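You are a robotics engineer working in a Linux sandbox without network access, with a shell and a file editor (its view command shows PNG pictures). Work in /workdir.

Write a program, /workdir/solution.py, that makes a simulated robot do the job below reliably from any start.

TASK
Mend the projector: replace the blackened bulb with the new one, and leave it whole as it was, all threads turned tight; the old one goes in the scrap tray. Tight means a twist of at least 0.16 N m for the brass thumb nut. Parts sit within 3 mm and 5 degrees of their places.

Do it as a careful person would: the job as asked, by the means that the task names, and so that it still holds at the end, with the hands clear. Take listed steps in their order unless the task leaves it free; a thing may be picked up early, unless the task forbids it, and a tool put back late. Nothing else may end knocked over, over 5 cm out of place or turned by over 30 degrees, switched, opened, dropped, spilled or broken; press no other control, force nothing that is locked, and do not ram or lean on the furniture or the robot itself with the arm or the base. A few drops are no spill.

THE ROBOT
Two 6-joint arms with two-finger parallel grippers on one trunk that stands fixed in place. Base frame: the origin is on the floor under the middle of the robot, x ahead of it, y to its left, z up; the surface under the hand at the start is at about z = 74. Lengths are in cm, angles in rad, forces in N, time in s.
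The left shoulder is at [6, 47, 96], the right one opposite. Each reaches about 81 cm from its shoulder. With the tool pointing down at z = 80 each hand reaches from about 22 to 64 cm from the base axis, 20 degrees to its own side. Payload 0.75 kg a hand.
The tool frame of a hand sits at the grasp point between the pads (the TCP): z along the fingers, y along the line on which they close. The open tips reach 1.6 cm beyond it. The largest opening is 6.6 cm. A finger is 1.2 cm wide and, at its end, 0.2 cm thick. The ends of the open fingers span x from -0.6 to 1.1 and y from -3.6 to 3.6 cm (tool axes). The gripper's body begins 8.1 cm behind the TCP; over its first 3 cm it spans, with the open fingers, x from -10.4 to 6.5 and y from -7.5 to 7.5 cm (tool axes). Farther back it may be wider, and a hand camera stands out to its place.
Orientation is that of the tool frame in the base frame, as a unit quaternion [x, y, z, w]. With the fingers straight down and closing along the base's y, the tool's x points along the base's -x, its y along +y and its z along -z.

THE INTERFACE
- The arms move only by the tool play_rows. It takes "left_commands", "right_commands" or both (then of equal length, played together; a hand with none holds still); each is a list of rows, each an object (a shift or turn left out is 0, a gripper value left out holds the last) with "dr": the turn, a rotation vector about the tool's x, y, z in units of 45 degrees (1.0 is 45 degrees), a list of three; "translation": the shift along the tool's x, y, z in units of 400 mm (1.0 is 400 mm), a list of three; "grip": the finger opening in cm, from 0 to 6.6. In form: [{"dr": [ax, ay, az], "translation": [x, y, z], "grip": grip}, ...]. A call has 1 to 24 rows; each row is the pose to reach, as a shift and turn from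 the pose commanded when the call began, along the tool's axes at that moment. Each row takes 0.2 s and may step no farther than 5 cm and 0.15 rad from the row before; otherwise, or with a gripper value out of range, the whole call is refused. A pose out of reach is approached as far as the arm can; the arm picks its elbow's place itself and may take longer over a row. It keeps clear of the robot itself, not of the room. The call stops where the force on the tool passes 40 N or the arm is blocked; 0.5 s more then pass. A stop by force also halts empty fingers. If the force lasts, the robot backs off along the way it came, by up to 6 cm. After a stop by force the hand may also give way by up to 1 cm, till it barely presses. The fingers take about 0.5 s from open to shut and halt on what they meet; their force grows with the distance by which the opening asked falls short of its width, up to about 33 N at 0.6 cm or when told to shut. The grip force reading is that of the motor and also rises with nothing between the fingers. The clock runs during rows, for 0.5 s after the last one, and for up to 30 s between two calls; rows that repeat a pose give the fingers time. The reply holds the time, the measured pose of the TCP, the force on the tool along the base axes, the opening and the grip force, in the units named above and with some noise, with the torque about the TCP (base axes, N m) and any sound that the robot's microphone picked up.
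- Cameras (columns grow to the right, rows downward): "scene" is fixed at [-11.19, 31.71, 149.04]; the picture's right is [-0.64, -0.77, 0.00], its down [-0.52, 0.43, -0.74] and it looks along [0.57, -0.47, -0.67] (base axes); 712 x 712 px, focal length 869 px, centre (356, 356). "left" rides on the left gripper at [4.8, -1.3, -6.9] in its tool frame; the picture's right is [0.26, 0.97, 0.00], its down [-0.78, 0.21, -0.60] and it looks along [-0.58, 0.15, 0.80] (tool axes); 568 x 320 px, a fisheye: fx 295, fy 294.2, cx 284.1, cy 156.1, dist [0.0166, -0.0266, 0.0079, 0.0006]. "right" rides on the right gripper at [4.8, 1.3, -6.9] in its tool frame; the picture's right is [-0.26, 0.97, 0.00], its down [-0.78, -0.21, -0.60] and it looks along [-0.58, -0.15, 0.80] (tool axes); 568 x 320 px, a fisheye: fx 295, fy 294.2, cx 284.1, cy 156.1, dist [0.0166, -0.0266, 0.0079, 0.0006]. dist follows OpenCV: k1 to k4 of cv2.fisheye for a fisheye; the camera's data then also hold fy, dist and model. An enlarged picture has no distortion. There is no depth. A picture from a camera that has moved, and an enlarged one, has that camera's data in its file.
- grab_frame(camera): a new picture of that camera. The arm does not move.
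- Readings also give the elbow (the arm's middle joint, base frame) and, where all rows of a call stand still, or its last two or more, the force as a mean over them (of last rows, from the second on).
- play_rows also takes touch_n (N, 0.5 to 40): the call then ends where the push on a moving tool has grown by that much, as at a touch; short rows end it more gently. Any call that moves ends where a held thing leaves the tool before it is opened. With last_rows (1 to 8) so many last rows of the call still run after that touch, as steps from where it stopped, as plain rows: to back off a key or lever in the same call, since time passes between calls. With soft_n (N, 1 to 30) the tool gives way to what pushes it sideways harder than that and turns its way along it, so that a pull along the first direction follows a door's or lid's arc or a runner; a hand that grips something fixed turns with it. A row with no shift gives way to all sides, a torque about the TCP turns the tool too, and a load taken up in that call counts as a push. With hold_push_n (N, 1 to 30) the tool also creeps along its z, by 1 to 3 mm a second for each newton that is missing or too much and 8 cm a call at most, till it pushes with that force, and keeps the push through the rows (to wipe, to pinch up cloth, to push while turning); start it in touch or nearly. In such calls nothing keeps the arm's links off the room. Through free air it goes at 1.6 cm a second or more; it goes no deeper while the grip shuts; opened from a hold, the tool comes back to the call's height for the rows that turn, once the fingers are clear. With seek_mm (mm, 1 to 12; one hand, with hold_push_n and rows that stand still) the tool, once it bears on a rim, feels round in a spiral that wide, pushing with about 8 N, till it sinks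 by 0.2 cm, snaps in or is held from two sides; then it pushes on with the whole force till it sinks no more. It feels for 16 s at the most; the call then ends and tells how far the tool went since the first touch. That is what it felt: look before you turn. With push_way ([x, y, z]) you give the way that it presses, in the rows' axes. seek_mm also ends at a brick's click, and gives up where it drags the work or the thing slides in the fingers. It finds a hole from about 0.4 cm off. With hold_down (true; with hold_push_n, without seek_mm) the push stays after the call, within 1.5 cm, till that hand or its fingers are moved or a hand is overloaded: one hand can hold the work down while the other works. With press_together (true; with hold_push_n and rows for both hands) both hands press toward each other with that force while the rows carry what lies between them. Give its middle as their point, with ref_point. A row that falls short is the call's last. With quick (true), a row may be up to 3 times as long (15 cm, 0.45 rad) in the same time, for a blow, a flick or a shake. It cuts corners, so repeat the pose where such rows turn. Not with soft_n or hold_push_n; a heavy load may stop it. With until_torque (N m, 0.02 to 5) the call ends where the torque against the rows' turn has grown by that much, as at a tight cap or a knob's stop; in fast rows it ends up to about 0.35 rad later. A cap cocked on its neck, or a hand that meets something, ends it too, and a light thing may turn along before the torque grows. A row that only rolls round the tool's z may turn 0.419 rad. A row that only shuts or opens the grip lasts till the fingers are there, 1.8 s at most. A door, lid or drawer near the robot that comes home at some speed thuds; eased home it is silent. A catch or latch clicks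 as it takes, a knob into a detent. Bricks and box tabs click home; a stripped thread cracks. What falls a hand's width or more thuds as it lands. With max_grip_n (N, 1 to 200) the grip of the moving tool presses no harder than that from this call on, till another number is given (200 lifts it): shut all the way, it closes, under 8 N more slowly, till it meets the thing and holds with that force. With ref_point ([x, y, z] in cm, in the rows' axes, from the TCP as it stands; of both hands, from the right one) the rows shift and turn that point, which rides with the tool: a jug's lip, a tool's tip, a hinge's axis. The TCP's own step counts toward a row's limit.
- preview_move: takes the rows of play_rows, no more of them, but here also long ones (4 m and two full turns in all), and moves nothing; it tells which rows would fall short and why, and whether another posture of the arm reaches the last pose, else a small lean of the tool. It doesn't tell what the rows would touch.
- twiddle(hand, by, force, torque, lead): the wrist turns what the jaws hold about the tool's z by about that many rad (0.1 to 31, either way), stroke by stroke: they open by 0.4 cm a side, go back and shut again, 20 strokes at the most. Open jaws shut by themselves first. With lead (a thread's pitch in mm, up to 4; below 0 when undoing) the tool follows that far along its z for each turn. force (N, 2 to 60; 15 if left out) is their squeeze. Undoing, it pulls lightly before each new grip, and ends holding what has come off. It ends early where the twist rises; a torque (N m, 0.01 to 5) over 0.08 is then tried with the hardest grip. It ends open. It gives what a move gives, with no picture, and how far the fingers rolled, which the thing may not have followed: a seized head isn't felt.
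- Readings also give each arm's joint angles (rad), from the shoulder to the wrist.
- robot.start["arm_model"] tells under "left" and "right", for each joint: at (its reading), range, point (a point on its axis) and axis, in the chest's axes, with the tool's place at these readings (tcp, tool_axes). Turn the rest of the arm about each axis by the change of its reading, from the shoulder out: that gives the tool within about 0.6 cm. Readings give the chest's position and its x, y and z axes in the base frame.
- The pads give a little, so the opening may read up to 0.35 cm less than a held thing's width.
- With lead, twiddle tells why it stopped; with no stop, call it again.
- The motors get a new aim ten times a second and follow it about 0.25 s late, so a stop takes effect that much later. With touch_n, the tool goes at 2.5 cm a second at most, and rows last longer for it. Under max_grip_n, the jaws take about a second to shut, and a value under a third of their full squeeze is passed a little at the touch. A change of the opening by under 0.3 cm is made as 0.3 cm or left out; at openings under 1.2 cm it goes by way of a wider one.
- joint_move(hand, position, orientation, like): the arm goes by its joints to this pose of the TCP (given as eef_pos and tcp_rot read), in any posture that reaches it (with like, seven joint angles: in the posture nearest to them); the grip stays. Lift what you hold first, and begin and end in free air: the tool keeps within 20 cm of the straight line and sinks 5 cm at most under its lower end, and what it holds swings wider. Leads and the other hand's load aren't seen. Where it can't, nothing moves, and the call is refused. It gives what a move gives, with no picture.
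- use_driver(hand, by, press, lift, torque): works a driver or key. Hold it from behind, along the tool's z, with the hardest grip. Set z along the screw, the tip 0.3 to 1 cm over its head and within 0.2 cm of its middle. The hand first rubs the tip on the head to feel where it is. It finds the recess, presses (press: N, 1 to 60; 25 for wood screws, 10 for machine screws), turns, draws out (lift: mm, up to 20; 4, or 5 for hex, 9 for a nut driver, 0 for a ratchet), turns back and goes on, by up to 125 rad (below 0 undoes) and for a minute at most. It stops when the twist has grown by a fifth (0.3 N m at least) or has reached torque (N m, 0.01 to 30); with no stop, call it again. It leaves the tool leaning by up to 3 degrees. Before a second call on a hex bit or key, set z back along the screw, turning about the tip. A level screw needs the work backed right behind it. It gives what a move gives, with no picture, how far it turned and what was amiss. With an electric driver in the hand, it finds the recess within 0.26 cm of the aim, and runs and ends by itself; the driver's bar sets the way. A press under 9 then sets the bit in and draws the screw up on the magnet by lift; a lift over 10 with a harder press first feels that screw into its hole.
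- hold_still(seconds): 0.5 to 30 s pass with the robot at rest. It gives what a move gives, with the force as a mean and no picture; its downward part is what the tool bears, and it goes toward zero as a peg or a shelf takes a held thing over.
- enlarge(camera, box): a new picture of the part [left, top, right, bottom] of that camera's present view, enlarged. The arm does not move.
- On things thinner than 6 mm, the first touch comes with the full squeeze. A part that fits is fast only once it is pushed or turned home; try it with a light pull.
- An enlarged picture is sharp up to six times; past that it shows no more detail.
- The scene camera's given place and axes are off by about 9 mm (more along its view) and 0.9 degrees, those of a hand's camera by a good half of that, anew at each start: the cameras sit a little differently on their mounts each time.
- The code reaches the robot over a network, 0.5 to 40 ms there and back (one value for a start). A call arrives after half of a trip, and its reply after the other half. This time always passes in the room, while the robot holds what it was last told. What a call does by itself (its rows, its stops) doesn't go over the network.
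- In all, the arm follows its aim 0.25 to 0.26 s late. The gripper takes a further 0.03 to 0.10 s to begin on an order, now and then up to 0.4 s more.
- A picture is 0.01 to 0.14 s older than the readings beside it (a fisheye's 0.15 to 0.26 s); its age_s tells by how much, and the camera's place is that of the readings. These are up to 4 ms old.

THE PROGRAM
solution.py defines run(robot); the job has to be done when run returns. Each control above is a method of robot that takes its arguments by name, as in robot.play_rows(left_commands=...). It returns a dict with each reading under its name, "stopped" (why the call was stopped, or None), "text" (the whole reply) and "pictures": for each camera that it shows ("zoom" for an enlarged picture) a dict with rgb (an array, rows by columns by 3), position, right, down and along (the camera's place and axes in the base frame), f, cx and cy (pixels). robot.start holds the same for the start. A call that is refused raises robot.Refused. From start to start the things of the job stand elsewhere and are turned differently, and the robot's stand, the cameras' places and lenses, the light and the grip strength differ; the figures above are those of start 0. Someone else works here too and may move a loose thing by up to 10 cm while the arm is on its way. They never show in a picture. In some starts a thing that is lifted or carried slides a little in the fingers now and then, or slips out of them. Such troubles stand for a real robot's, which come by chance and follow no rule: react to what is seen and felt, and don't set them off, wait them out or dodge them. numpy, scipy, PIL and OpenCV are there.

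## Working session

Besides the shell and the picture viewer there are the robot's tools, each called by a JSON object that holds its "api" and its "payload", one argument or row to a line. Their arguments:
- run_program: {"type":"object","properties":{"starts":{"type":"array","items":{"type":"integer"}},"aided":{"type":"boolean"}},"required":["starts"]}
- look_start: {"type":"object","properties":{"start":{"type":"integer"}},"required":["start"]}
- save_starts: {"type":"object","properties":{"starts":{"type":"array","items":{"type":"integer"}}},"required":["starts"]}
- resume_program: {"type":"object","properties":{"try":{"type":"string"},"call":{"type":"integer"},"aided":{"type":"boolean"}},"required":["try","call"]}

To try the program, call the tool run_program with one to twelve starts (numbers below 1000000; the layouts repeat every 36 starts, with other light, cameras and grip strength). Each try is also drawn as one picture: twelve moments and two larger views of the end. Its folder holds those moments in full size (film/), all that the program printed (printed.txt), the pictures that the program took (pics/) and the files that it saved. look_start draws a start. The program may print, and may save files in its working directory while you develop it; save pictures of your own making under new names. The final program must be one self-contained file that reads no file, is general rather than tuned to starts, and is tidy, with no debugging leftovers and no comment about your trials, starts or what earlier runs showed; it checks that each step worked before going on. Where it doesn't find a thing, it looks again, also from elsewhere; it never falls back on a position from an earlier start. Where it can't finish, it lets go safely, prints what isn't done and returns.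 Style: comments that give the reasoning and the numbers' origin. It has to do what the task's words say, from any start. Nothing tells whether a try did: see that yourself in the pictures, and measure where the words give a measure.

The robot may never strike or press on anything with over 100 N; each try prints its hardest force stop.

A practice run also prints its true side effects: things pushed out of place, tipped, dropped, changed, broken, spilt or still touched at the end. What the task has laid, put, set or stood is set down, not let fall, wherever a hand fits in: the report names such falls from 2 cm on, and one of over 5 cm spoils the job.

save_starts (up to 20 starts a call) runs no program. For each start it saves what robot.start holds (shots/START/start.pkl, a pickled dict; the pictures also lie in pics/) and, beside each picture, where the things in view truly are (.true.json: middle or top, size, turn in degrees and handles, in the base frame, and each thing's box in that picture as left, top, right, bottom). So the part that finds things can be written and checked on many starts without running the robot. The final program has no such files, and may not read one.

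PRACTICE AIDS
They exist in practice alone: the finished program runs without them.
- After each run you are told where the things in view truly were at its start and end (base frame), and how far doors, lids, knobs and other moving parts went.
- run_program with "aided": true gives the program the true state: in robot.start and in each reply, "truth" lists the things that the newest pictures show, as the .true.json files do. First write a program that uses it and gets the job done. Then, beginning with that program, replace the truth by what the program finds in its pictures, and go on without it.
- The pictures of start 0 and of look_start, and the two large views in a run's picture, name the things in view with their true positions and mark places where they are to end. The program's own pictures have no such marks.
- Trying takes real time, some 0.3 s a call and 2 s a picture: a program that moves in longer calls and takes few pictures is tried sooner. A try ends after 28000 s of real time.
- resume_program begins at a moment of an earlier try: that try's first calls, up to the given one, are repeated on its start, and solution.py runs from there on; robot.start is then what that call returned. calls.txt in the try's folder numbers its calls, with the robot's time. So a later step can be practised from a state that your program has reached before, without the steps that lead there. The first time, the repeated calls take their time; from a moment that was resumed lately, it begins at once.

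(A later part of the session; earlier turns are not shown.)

View /workdir/pics/sheet0.jpg

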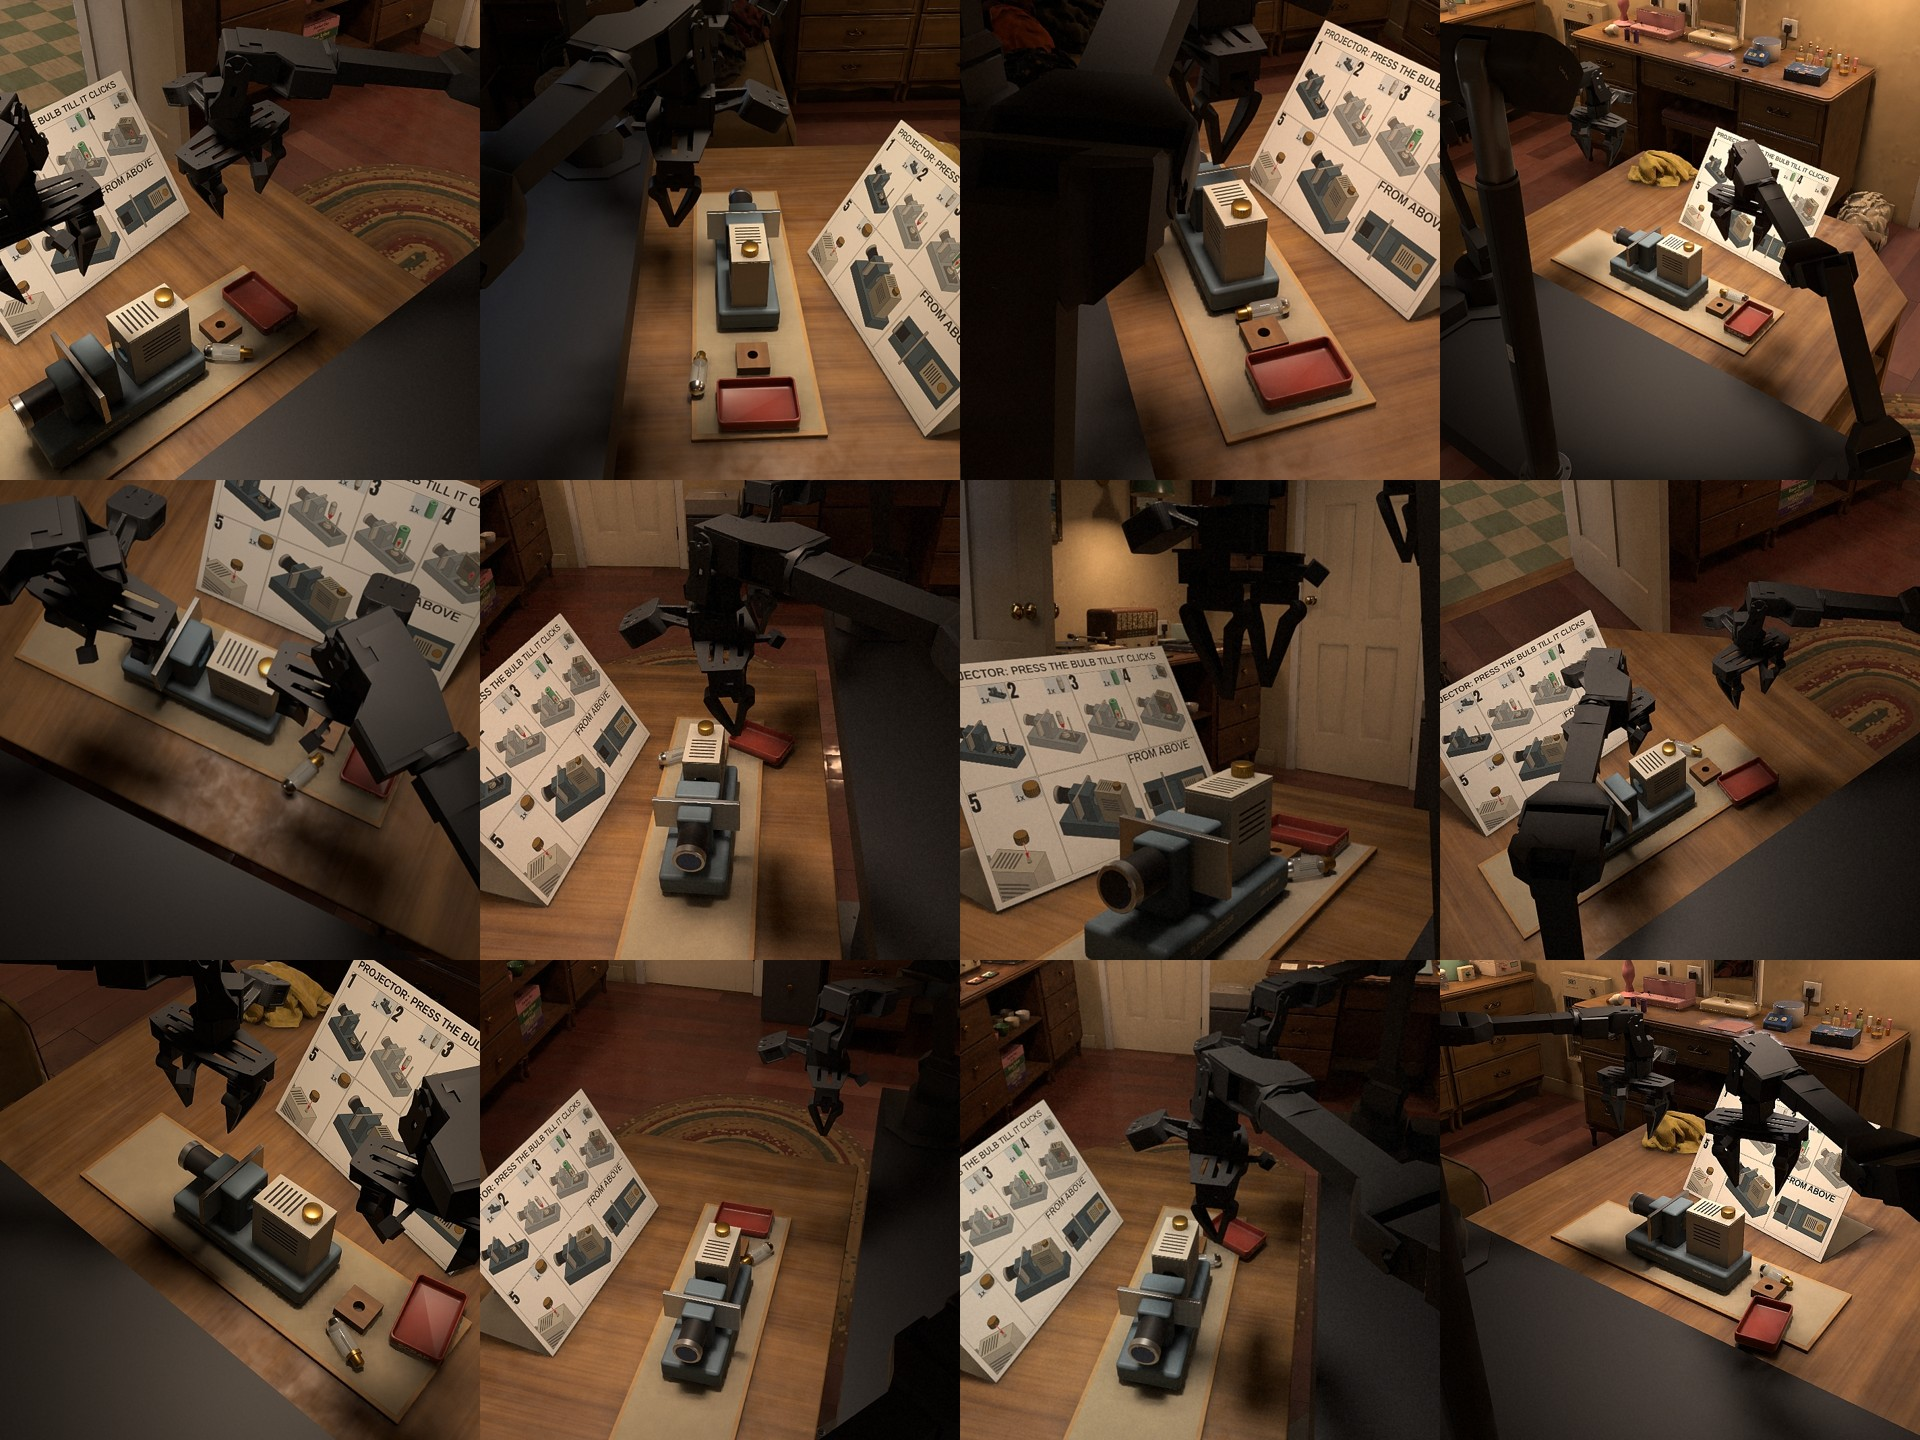

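View /workdir/pics/sheet1.jpg

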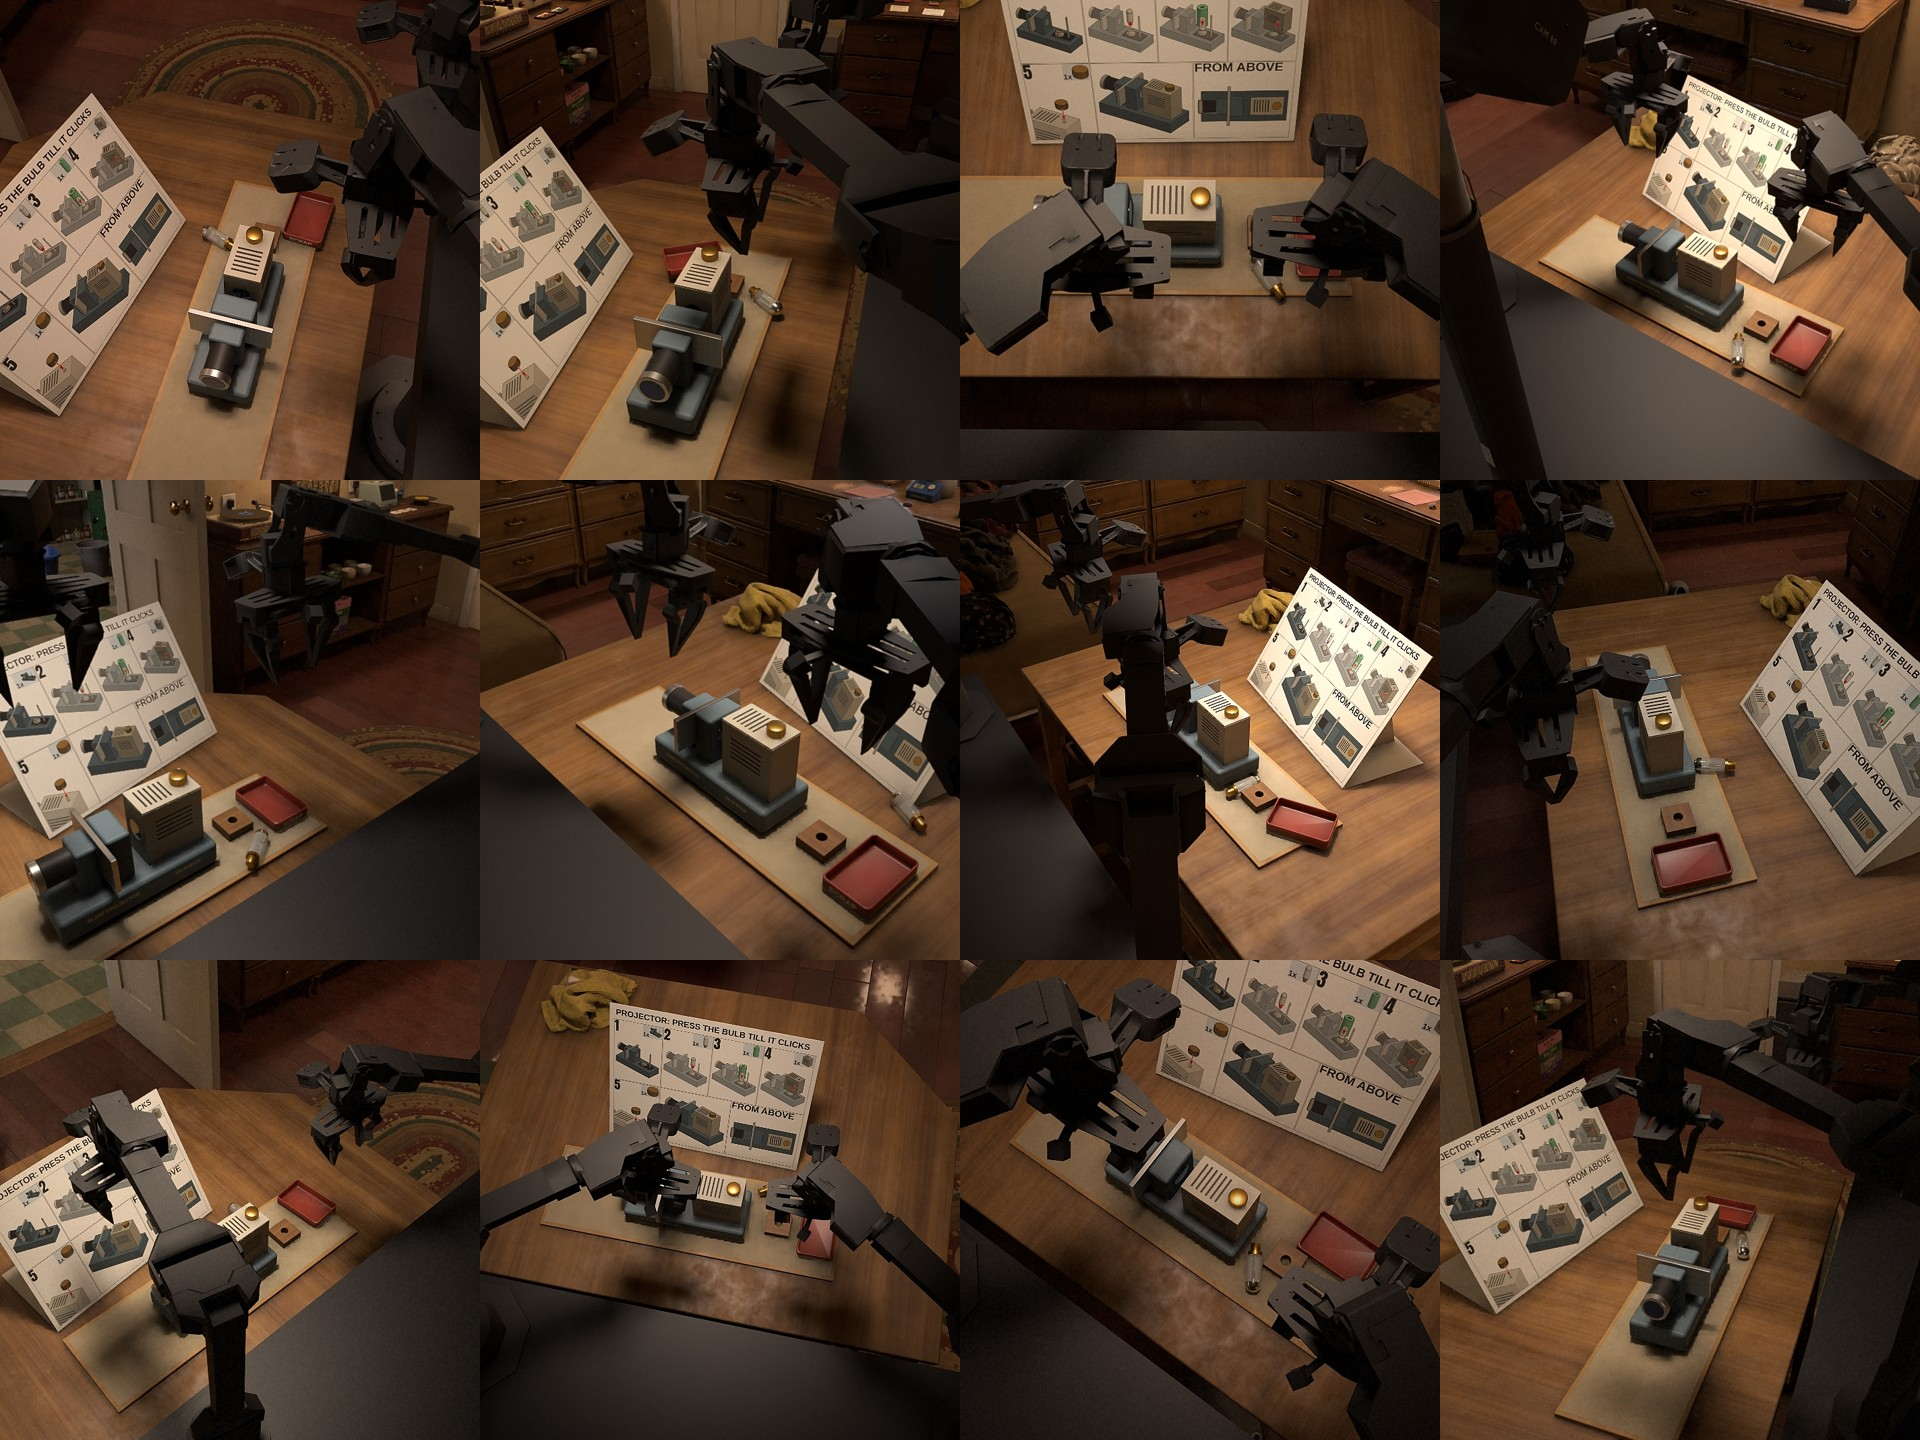

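View /workdir/pics/sheet2.jpg

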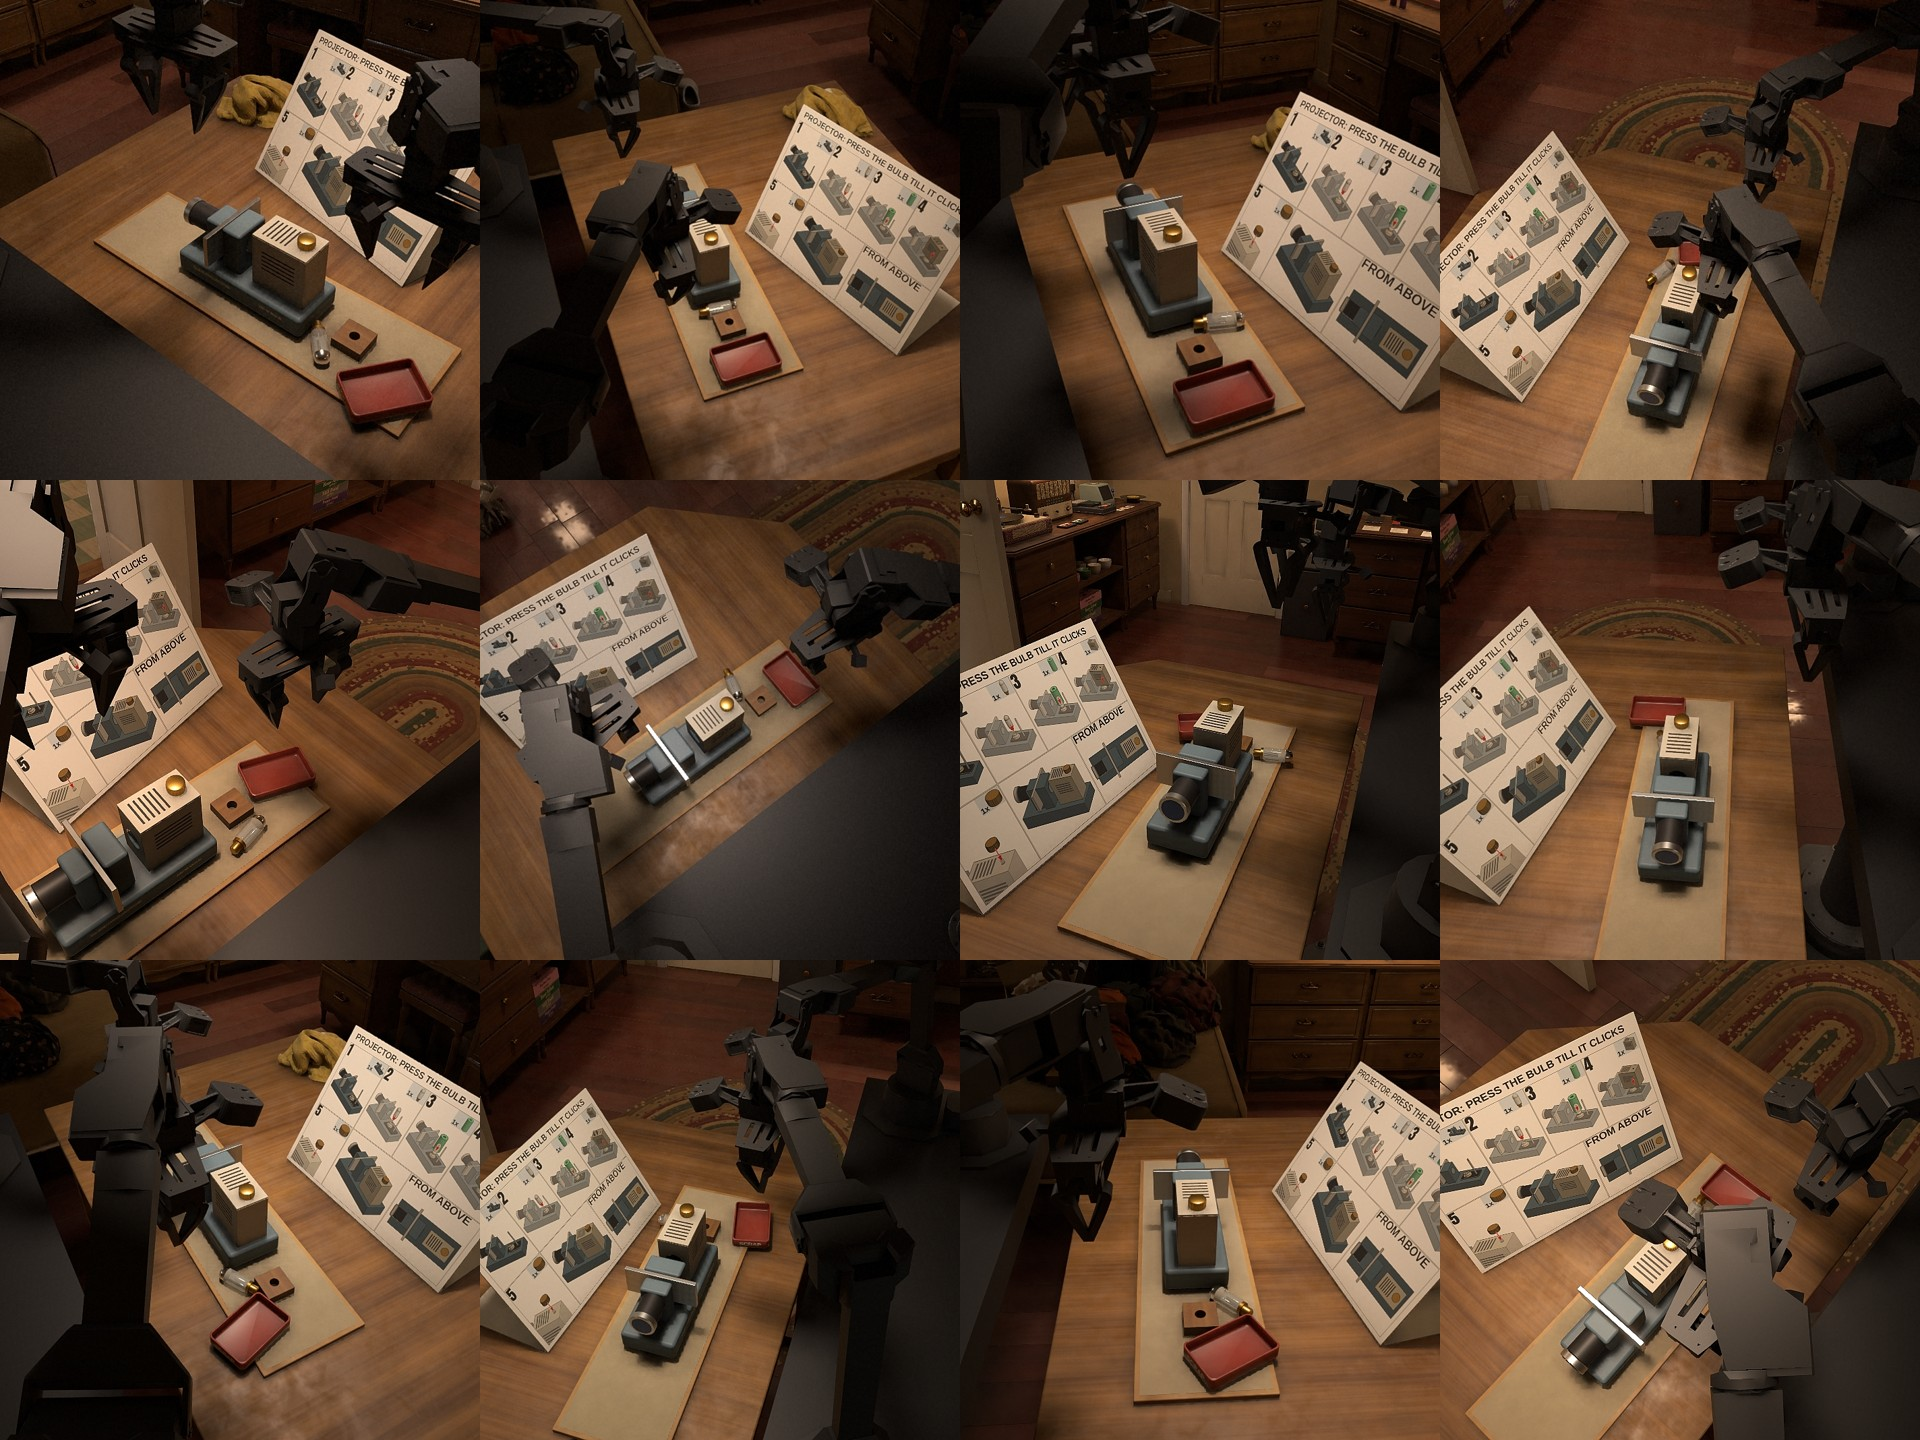

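```bash
cd /workdir; cat > solution.py <<'E'
import numpy as np
def run(robot):
    for b in ([370,20,712,330],[400,30,560,190],[470,60,620,210],[540,100,712,270],[370,130,530,290],[440,170,620,350],[520,220,712,400],[280,330,430,480],[230,230,430,430]):
        r=robot.enlarge(camera='scene',box=b)
        print(r['text'], {k:(v.shape if k=='rgb' else v) for k,v in r['pictures']['zoom'].items()})
    r=robot.enlarge(camera='right',box=[200,0,400,150])
    print(r['text'], {k:(v.shape if k=='rgb' else v) for k,v in r['pictures']['zoom'].items()})
    r=robot.grab_frame(camera='right')
    print(r.keys(), r['text'])
    r=robot.play_rows(right_commands=[{'translation':[0,0,-0.05]}])
    print(r.keys(), r['text'], r['pictures'].keys())
E
```

```text
(no output)
```

{"api": "run_program", "payload": {
  "starts": [22],
  "aided": true
}}

```text
start 22: the program ran to its end; ended at 1 s after 12 calls; force stops 0; side effects: none; picture: runs/004_start22/film.png
truly, at the start (base frame, cm): louvred cover middle [41.7, 17.9, 84.3], turned -90.0 degrees; new bulb middle [38.1, 8.8, 76.2], turned -60.0 degrees; brass thumb nut middle [41.7, 15.1, 89.9], turned -90.0 degrees; scrap tray top [48.1, -0.3, 75.4], turned -1.0 degrees; projector middle [41.7, 24.9, 82.6], turned -90.0 degrees; scrap tray middle [48.1, -0.3, 76.1], turned -1.0 degrees; short lap board middle [41.7, 23.5, 75.4], turned -90.0 degrees
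truly, at the end (base frame, cm): louvred cover middle [41.7, 17.9, 84.3], turned -90.0 degrees; new bulb middle [38.1, 8.8, 76.2], turned -60.0 degrees; brass thumb nut middle [41.7, 15.1, 89.9], turned -90.0 degrees; scrap tray top [48.1, -0.3, 75.4], turned -1.0 degrees; projector middle [41.7, 24.9, 82.6], turned -90.0 degrees; scrap tray middle [48.1, -0.3, 76.1], turned -1.0 degrees; short lap board middle [41.7, 23.5, 75.4], turned -90.0 degrees
wn {'position': array([ 18.81,   2.32, 169.75]), 'right': array([ 0.5777, -0.8162,  0.    ]), 'down': array([-0.7784, -0.5509, -0.301 ]), 'along': array([ 0.2457,  0.1739, -0.9536]), 'f': 3402.7, 'cx': -608.2, 'cy': 526.6, 'age_s': 0.092, 'rgb': (712, 712, 3)}
4.75 times; it has an f, cx and cy of its own {'position': array([ 18.81,   2.32, 169.75]), 'right': array([ 0.5777, -0.8162,  0.    ]), 'down': array([-0.7784, -0.5509, -0.301 ]), 'along': array([ 0.2457,  0.1739, -0.9536]), 'f': 4355.4, 'cx': 360.7, 'cy': 123.4, 'age_s': 0.122, 'rgb': (712, 712, 3)}
3.56 times; it has an f, cx and cy of its own {'position': array([ 18.81,   2.32, 169.75]), 'right': array([ 0.5777, -0.8162,  0.    ]), 'down': array([-0.7784, -0.5509, -0.301 ]), 'along': array([ 0.2457,  0.1739, -0.9536]), 'f': 3266.6, 'cx': 448.6, 'cy': 448.6, 'age_s': 0.108, 'rgb': (712, 712, 3)}
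2.45 times; it has an f, cx and cy of its own {'position': array([ 23.84,  -2.47, 113.48]), 'right': array([ 0.2494,  0.9684, -0.0122]), 'down': array([ 0.7813, -0.1937,  0.5933]), 'along': array([ 0.5721, -0.1575, -0.8049]), 'f': 724.0, 'cx': 234.6, 'cy': 516.2, 'age_s': 0.187, 'rgb': (568, 568, 3)}
dict_keys(['stopped', 'text', 'taken', 'truth', 'pictures']) taken
dict_keys(['stopped', 'text', 'time_s', 'left_eef_pos', 'left_tcp_rot', 'left_contact_force', 'left_wrist_torque', 'left_gripper_width', 'left_finger_force', 'left_joint angles', 'left_elbow', 'right_eef_pos', 'right_tcp_rot', 'right_contact_force', 'right_wrist_torque', 'right_gripper_width', 'right_finger_force', 'right_joint angles', 'right_elbow', "right joints allow a turn about the tool's z of", 'chest position', 'chest axes', 'truth', 'pictures']) time_s: 1.1
left_eef_pos: [32.33, 26.69, 112.2]
left_tcp_rot: [0.001, 1.0, 0.006, -0.003]
left_contact_force: [0.2, -0.1, 2.2]
left_wrist_torque: [0.06, 0.15, 0.02]
left_gripper_width: 6.6
left_finger_force: 0.0
left_joint angles: [0.66, -0.061, 0.0, 1.436, -0.005, 1.782, 0.658]
left_elbow: [9.2, 44.5, 126.3]
right_eef_pos: [28.57, -3.78, 108.62]
right_tcp_rot: [-0.004, 1.0, -0.004, -0.003]
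right_contact_force: [-3.6, -6.8, -3.3]
right_wrist_torque: [0.14, -0.07, 0.03]
right_gripper_width: 6.6
right_finger_force: 0.0
right_joint angles: [1.089, 0.55, 0.0, 0.677, 0.002, 1.927, 1.082]
right_elbow: [15.61, -28.59, 118.52]
right joints allow a turn about the tool's z of: [1.92, -4.014]
chest position: [0.01, 0.01, 96.02]
chest axes: [[1.0, 0.0, 0.0], [0.0, 1.0, 0.0], [0.0, 0.0, 1.0]] dict_keys([])
```

```bash
cd /workdir; ls -R runs/004_start22 | head -70; cat runs/004_start22/calls.txt; python3 - <<'E'
from PIL import Image
import glob
fs=sorted(glob.glob('/workdir/runs/004_start22/pics/*zoom*.png'))
print(fs)
W=Image.new('RGB',(3*600,3*600))
for i,f in enumerate(fs[:9]): W.paste(Image.open(f).resize((600,600)),((i%3)*600,(i//3)*600))
W.save('/workdir/pics/a.jpg',quality=90)
E
```

```text
runs/004_start22:
calls.txt
film
film.png
pics
printed.txt
solution.py

runs/004_start22/film:
00_0s.png
01_0s.png
02_0s.png
03_0s.png
04_0s.png
05_0s.png
06_1s.png
07_1s.png
08_1s.png
09_1s.png
10_1s.png
11_1s.png

runs/004_start22/pics:
000_left.json
000_left.png
000_right.json
000_right.png
000_scene.json
000_scene.png
001_zoom.json
001_zoom.png
002_zoom.json
002_zoom.png
003_zoom.json
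003_zoom.png
004_zoom.json
004_zoom.png
005_zoom.json
005_zoom.png
006_zoom.json
006_zoom.png
007_zoom.json
007_zoom.png
008_zoom.json
008_zoom.png
009_zoom.json
009_zoom.png
010_zoom.json
010_zoom.png
011_right.json
011_right.png
1 0.0 s enlarge
2 0.1 s enlarge
3 0.1 s enlarge
4 0.1 s enlarge
5 0.2 s enlarge
6 0.2 s enlarge
7 0.2 s enlarge
8 0.3 s enlarge
9 0.3 s enlarge
10 0.3 s enlarge
11 0.3 s grab_frame
12 1.1 s play_rows
['/workdir/runs/004_start22/pics/001_zoom.png', '/workdir/runs/004_start22/pics/002_zoom.png', '/workdir/runs/004_start22/pics/003_zoom.png', '/workdir/runs/004_start22/pics/004_zoom.png', '/workdir/runs/004_start22/pics/005_zoom.png', '/workdir/runs/004_start22/pics/006_zoom.png', '/workdir/runs/004_start22/pics/007_zoom.png', '/workdir/runs/004_start22/pics/008_zoom.png', '/workdir/runs/004_start22/pics/009_zoom.png', '/workdir/runs/004_start22/pics/010_zoom.png']
```

View /workdir/pics/a.jpg

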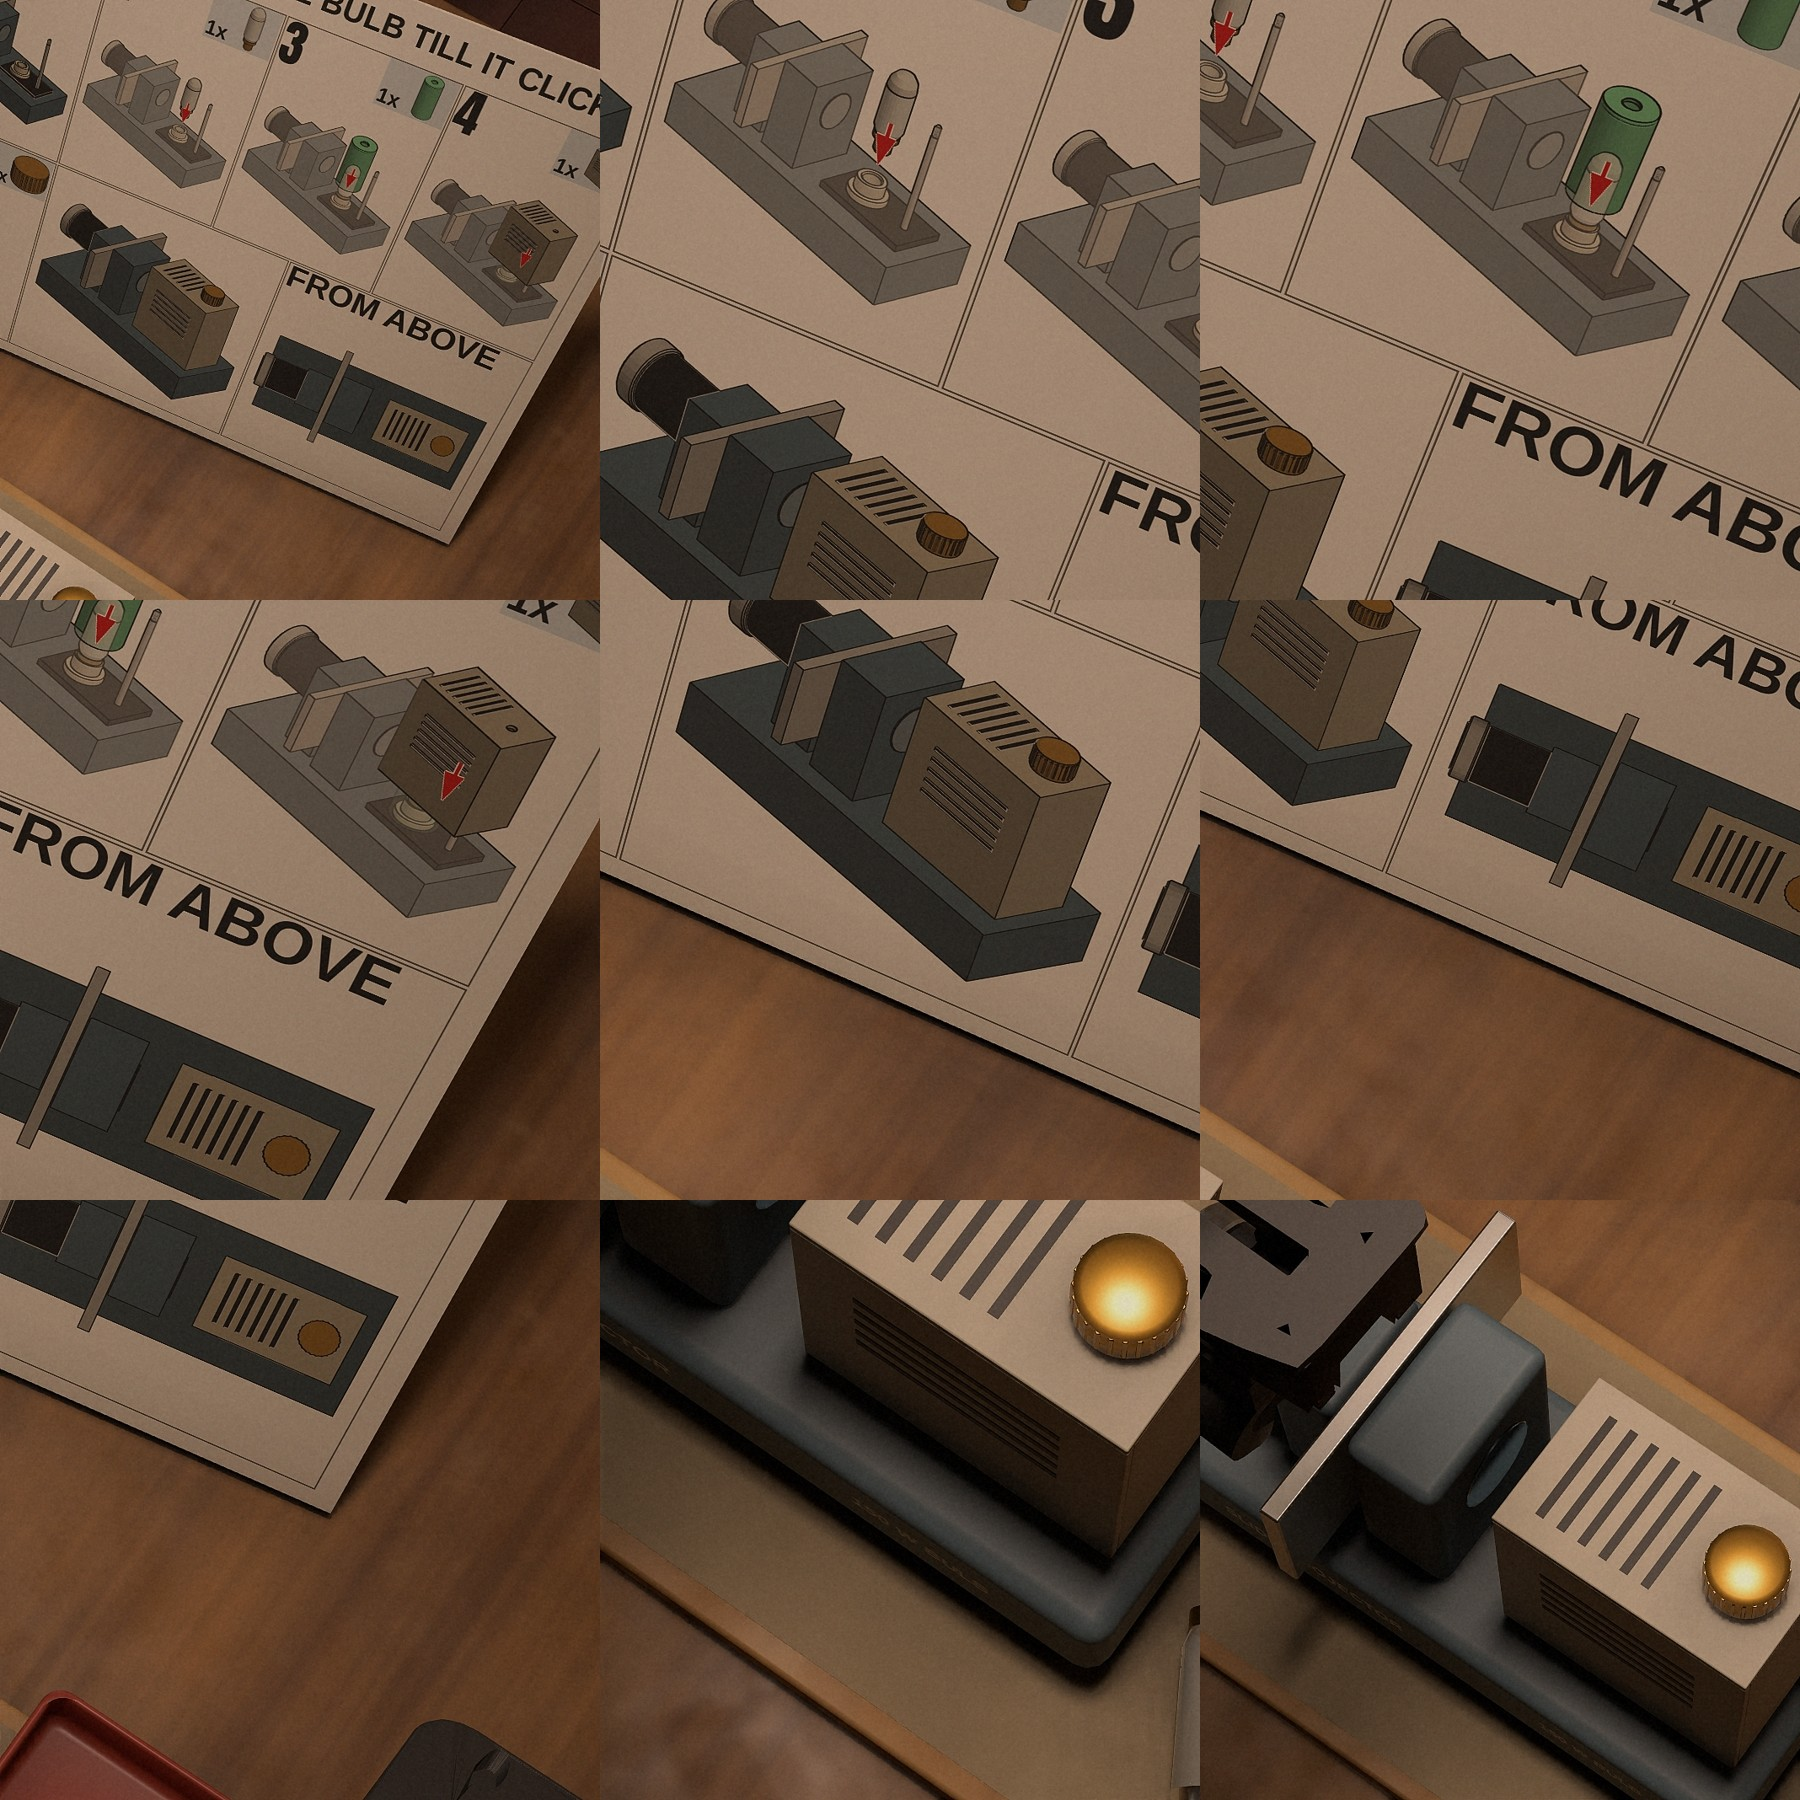

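```bash
mkdir -p /workdir/dev && cd /workdir/dev && cat > base.py <<'E'
import numpy as np, cv2, pickle, time
from scipy.spatial.transform import Rotation as Rot
np.set_printoptions(precision=2, suppress=True, linewidth=160)
def pose(R=None,p=(0,0,0)):
    T=np.eye(4)
    if R is not None: T[:3,:3]=R
    T[:3,3]=p
    return T
def inv(T): return pose(T[:3,:3].T,-T[:3,:3].T@T[:3,3])
def rv(v): return Rot.from_rotvec(np.asarray(v,float)).as_matrix()
def logR(R): return Rot.from_matrix(R).as_rotvec()
DOWN=np.diag([-1.,1,-1])
def down(yaw=0,lean=0,roll=0):
    return rv([0,0,np.radians(yaw)])@DOWN@rv([0,np.radians(lean),0])@rv([np.radians(roll),0,0])
class Rec:
    def __init__(s,robot):
        s.r=robot; s.log=[('start',{},s.strip(robot.start))]; s.last=dict(robot.start); s.n=0
    def strip(s,r):
        d=dict(r); d['pictures']={c:{k:v for k,v in p.items() if k!='rgb'} for c,p in r.get('pictures',{}).items()}
        return d
    def call(s,name,**kw):
        r=getattr(s.r,name)(**kw)
        s.n+=1
        s.log.append((name,kw,s.strip(r)))
        if 'time_s' in r: s.last=r
        return r
    def save(s): pickle.dump(s.log,open('log.pkl','wb'))
    def T(s,h): return pose(Rot.from_quat(s.last[h+'_tcp_rot']).as_matrix(),s.last[h+'_eef_pos'])
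    def rows(s,D,step=3.0,astep=0.12,grip=None):
        t=D[:3,3]; w=logR(D[:3,:3])
        n=max(1,int(np.ceil(max(np.linalg.norm(t)/step,np.linalg.norm(w)/astep))))
        return t,w,n
    def rel(s,h,D,step=3.0,astep=0.12,grip=None,hold=0,**kw):
        t,w,n=s.rows(D,step,astep)
        done=np.eye(4); k=0
        while k<n:
            m=min(n-k,24-hold); rows=[]
            for i in range(k+1,k+m+1):
                X=inv(done)@pose(rv(w*i/n),t*i/n)
                rows.append({'translation':(X[:3,3]/40).tolist(),'dr':(logR(X[:3,:3])/(np.pi/4)).tolist()})
                if grip is not None: rows[-1]['grip']=grip
            k+=m; done=pose(rv(w*k/n),t*k/n)
            if k==n: rows+= [rows[-1]]*hold
            r=s.call('play_rows',**{h+'_commands':rows},**kw)
            if r['stopped']: print('STOP',r['stopped']); break
        return r
    def err(s,h,T):
        A=s.T(h); return T[:3,3]-A[:3,3],np.degrees(logR(T[:3,:3]@A[:3,:3].T))
    def go(s,h,T,it=1,**kw):
        for i in range(it):
            r=s.rel(h,inv(s.T(h))@T,**kw)
            e=s.err(h,T); print(' go',i,e[0],e[1],r[h+'_contact_force'])
        return r
    def grip(s,h,w,n=3,**kw):
        return s.call('play_rows',**{h+'_commands':[{'grip':w}]*n},**kw)
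E
cat > e1.py <<'E'
def run(robot):
    R=Rec(robot)
    try:
        R.go('right',pose(down(0),[30,-30,103]))
        h='left'
        R.go(h,pose(down(0),[36.7,7,101]),it=4)
        R.call('grab_frame',camera=h)
        for w in (4,2.5,0,6.6):
            R.grip(h,w); R.call('grab_frame',camera=h)
        print('small steps')
        for ax in range(3):
          for sg in (1,-1,-1,1):
            for i in range(4):
                t=np.zeros(3); t[ax]=0.1*sg
                r=R.rel(h,pose(None,t)); print(ax,sg,r[h+'_eef_pos'],r[h+'_joint angles'],r[h+'_contact_force'])
        for yaw,lean,p in [(0,0,[36.7,7,96]),(0,0,[32,7,96]),(-45,0,[35,9,96]),(-90,0,[36.7,10,96]),(-90,-20,[36.7,8,96]),(-90,20,[36.7,8,96]),(-135,0,[38,9,96]),(-180,0,[40,8,96]),(-90,0,[36.7,12,104]),(0,20,[36.7,8,98]),(0,-20,[36.7,8,98]),(45,0,[35,6,96]),(90,0,[36.7,5,96])]:
            R.go(h,pose(down(yaw,lean),p),it=3)
            R.call('grab_frame',camera=h)
        R.call('grab_frame',camera='scene')
    finally: R.save()
E
cat base.py e1.py > ../solution.py
```

```text
(no output)
```

{"api": "run_program", "payload": {
  "starts": [0],
  "aided": true
}}

```text
start 0: the program ran to its end; ended at 90 s after 115 calls; force stops 0; side effects: none; picture: runs/005_start0/film.png
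truly, at the start (base frame, cm): louvred cover middle [36.7, 7.9, 84.3], turned -90.0 degrees; new bulb middle [32.1, -2.3, 76.3], turned -43.0 degrees; brass thumb nut middle [36.7, 5.1, 89.9], turned -90.0 degrees; scrap tray top [36.7, -12.8, 75.4], turned -90.0 degrees; projector middle [36.7, 14.9, 82.6], turned -90.0 degrees; scrap tray middle [36.7, -12.8, 76.1], turned -90.0 degrees; short lap board middle [36.7, 13.5, 75.4], turned -90.0 degrees; projector leaflet middle [69.8, 3.4, 87.3], turned -78.0 degrees
truly, at the end (base frame, cm): louvred cover middle [36.7, 7.9, 84.3], turned -90.0 degrees; new bulb middle [32.1, -2.3, 76.3], turned -43.0 degrees; brass thumb nut middle [36.7, 5.1, 89.9], turned -90.0 degrees; scrap tray top [36.7, -12.8, 75.4], turned -90.0 degrees; projector middle [36.7, 14.9, 82.6], turned -90.0 degrees; short lap board middle [36.7, 13.5, 75.4], turned -90.0 degrees; scrap tray middle [36.7, -12.8, 76.1], turned -90.0 degrees; projector leaflet middle [69.8, 3.4, 87.3], turned -78.0 degrees
6.96, 100.34] [0.913, 0.55, 0.0, 0.958, 0.007, 1.644, 0.906] [5.1, -6.2, 2.7]
 go 0 [-0.14  0.04 -0.06] [-0.11 -0.11 -0.23] [3.8, -4.6, 0.5]
 go 1 [-0.08 -0.06  0.48] [-0.23 -0.23  0.  ] [6.3, -6.8, 0.4]
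 go 2 [0.09 0.02 0.24] [-0.11 -0.11  0.  ] [2.7, -4.9, -0.6]
 go 0 [-0.01  0.06 -0.28] [0.11 0.11 0.23] [4.9, -5.5, 0.9]
 go 1 [0.03 0.   0.03] [0.   0.11 0.23] [5.4, -6.8, 0.9]
 go 2 [0.03 0.   0.05] [ 0.    0.11 -0.23] [4.4, -6.1, 0.8]
 go 0 [ 0.11 -0.06  0.02] [ 0.04  0.11 -0.23] [1.2, -1.0, -2.6]
 go 1 [ 0.09 -0.04 -0.12] [0.04 0.11 0.03] [-1.8, 1.7, -2.1]
 go 2 [ 0.    0.07 -0.56] [0.24 0.27 0.03] [-2.5, 4.0, -0.9]
 go 0 [ 0.1  -0.09 -0.3 ] [ 0.32 -0.16  0.  ] [-4.8, 5.2, -0.8]
 go 1 [-0.02  0.01  0.02] [ 0.16 -0.32  0.  ] [-4.1, 4.6, -0.5]
 go 2 [-0.25 -0.1   0.03] [-0.08  0.24  0.16] [-3.0, 4.5, -0.4]
 go 0 [0.03 0.17 0.76] [-0.96 -0.17 -0.05] [4.8, -5.2, -0.3]
 go 1 [-0.11  0.06  0.12] [ 0.28 -0.08  0.01] [4.1, -4.7, -1.4]
 go 2 [-0.08  0.04 -0.08] [0.36 0.   0.  ] [5.3, -6.1, -0.9]
 go 0 [ 0.18 -0.17 -0.85] [0.78 0.48 0.08] [-4.4, 8.6, -1.2]
 go 1 [ 0.01  0.05 -0.01] [-0.2 -0.   0. ] [-5.7, 7.1, -2.8]
 go 2 [ 0.01  0.05 -0.01] [-0.2 -0.   0. ] [-4.7, 5.6, -1.3]
 go 0 [-0.16 -0.03  1.  ] [-0.86 -0.61 -0.03] [4.7, -7.0, 0.7]
 go 1 [-0.1  -0.07  0.01] [ 0.11  0.04 -0.03] [6.2, -5.7, 0.6]
 go 2 [ 0.   -0.11  0.02] [0.   0.   0.08] [5.9, -6.8, 0.6]
 go 0 [ 0.35  0.15 -1.07] [ 0.69  0.46 -0.11] [-5.1, 6.0, -2.7]
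 go 1 [-0.08  0.05 -0.39] [ 0.46  0.34 -0.23] [0.7, -1.6, 2.3]
 go 2 [-0.09  0.04  0.16] [0.11 0.   0.34] [-2.8, 2.2, 0.0]
 go 0 [-0.21  0.24  1.1 ] [-0.81 -0.49  0.16] [5.4, -5.4, 0.8]
 go 1 [ 0.04 -0.09  0.11] [-0.49 -0.16 -0.16] [2.3, -3.5, 0.0]
 go 2 [ 0.1  -0.02 -0.2 ] [ 0.24 -0.08 -0.16] [5.8, -7.6, 1.4]
 go 0 [ 0.1  -0.14 -0.83] [0.44 0.55 0.5 ] [-5.8, 7.0, -1.1]
 go 1 [-0.05  0.05 -0.38] [ 0.68  0.42 -0.12] [1.1, -0.6, 2.8]
 go 2 [-0.02  0.01  0.2 ] [-0.13 -0.28 -0.09] [-4.9, 4.7, -1.3]
 go 0 [0.05 0.1  1.06] [-1.2  -1.24 -0.44] [4.6, -6.2, 0.2]
 go 1 [-0.1  -0.06 -0.03] [ 0.02  0.28 -0.11] [3.6, -6.1, 0.0]
 go 2 [-0.04 -0.1   0.01] [ 0.02  0.28 -0.11] [3.7, -6.6, 0.0]
 go 0 [ 0.21 -0.11 -0.9 ] [0.73 0.92 0.95] [-3.2, 6.2, -1.5]
 go 1 [ 0.07  0.02 -0.08] [-0.02 -0.26 -0.18] [-3.8, 6.7, -1.4]
 go 2 [-0.03  0.04  0.01] [-0.12 -0.3  -0.28] [-4.7, 6.0, -2.0]
 go 0 [0.08 0.08 0.06] [0.08 0.08 0.49] [-5.2, 6.3, -0.8]
 go 1 [-0.08 -0.02  0.06] [ 0.08  0.08 -0.16] [-3.1, 4.5, -1.3]
 go 2 [-0.11 -0.02 -0.03] [ 0.08  0.08 -0.16] [-4.7, 5.6, -3.2]
```

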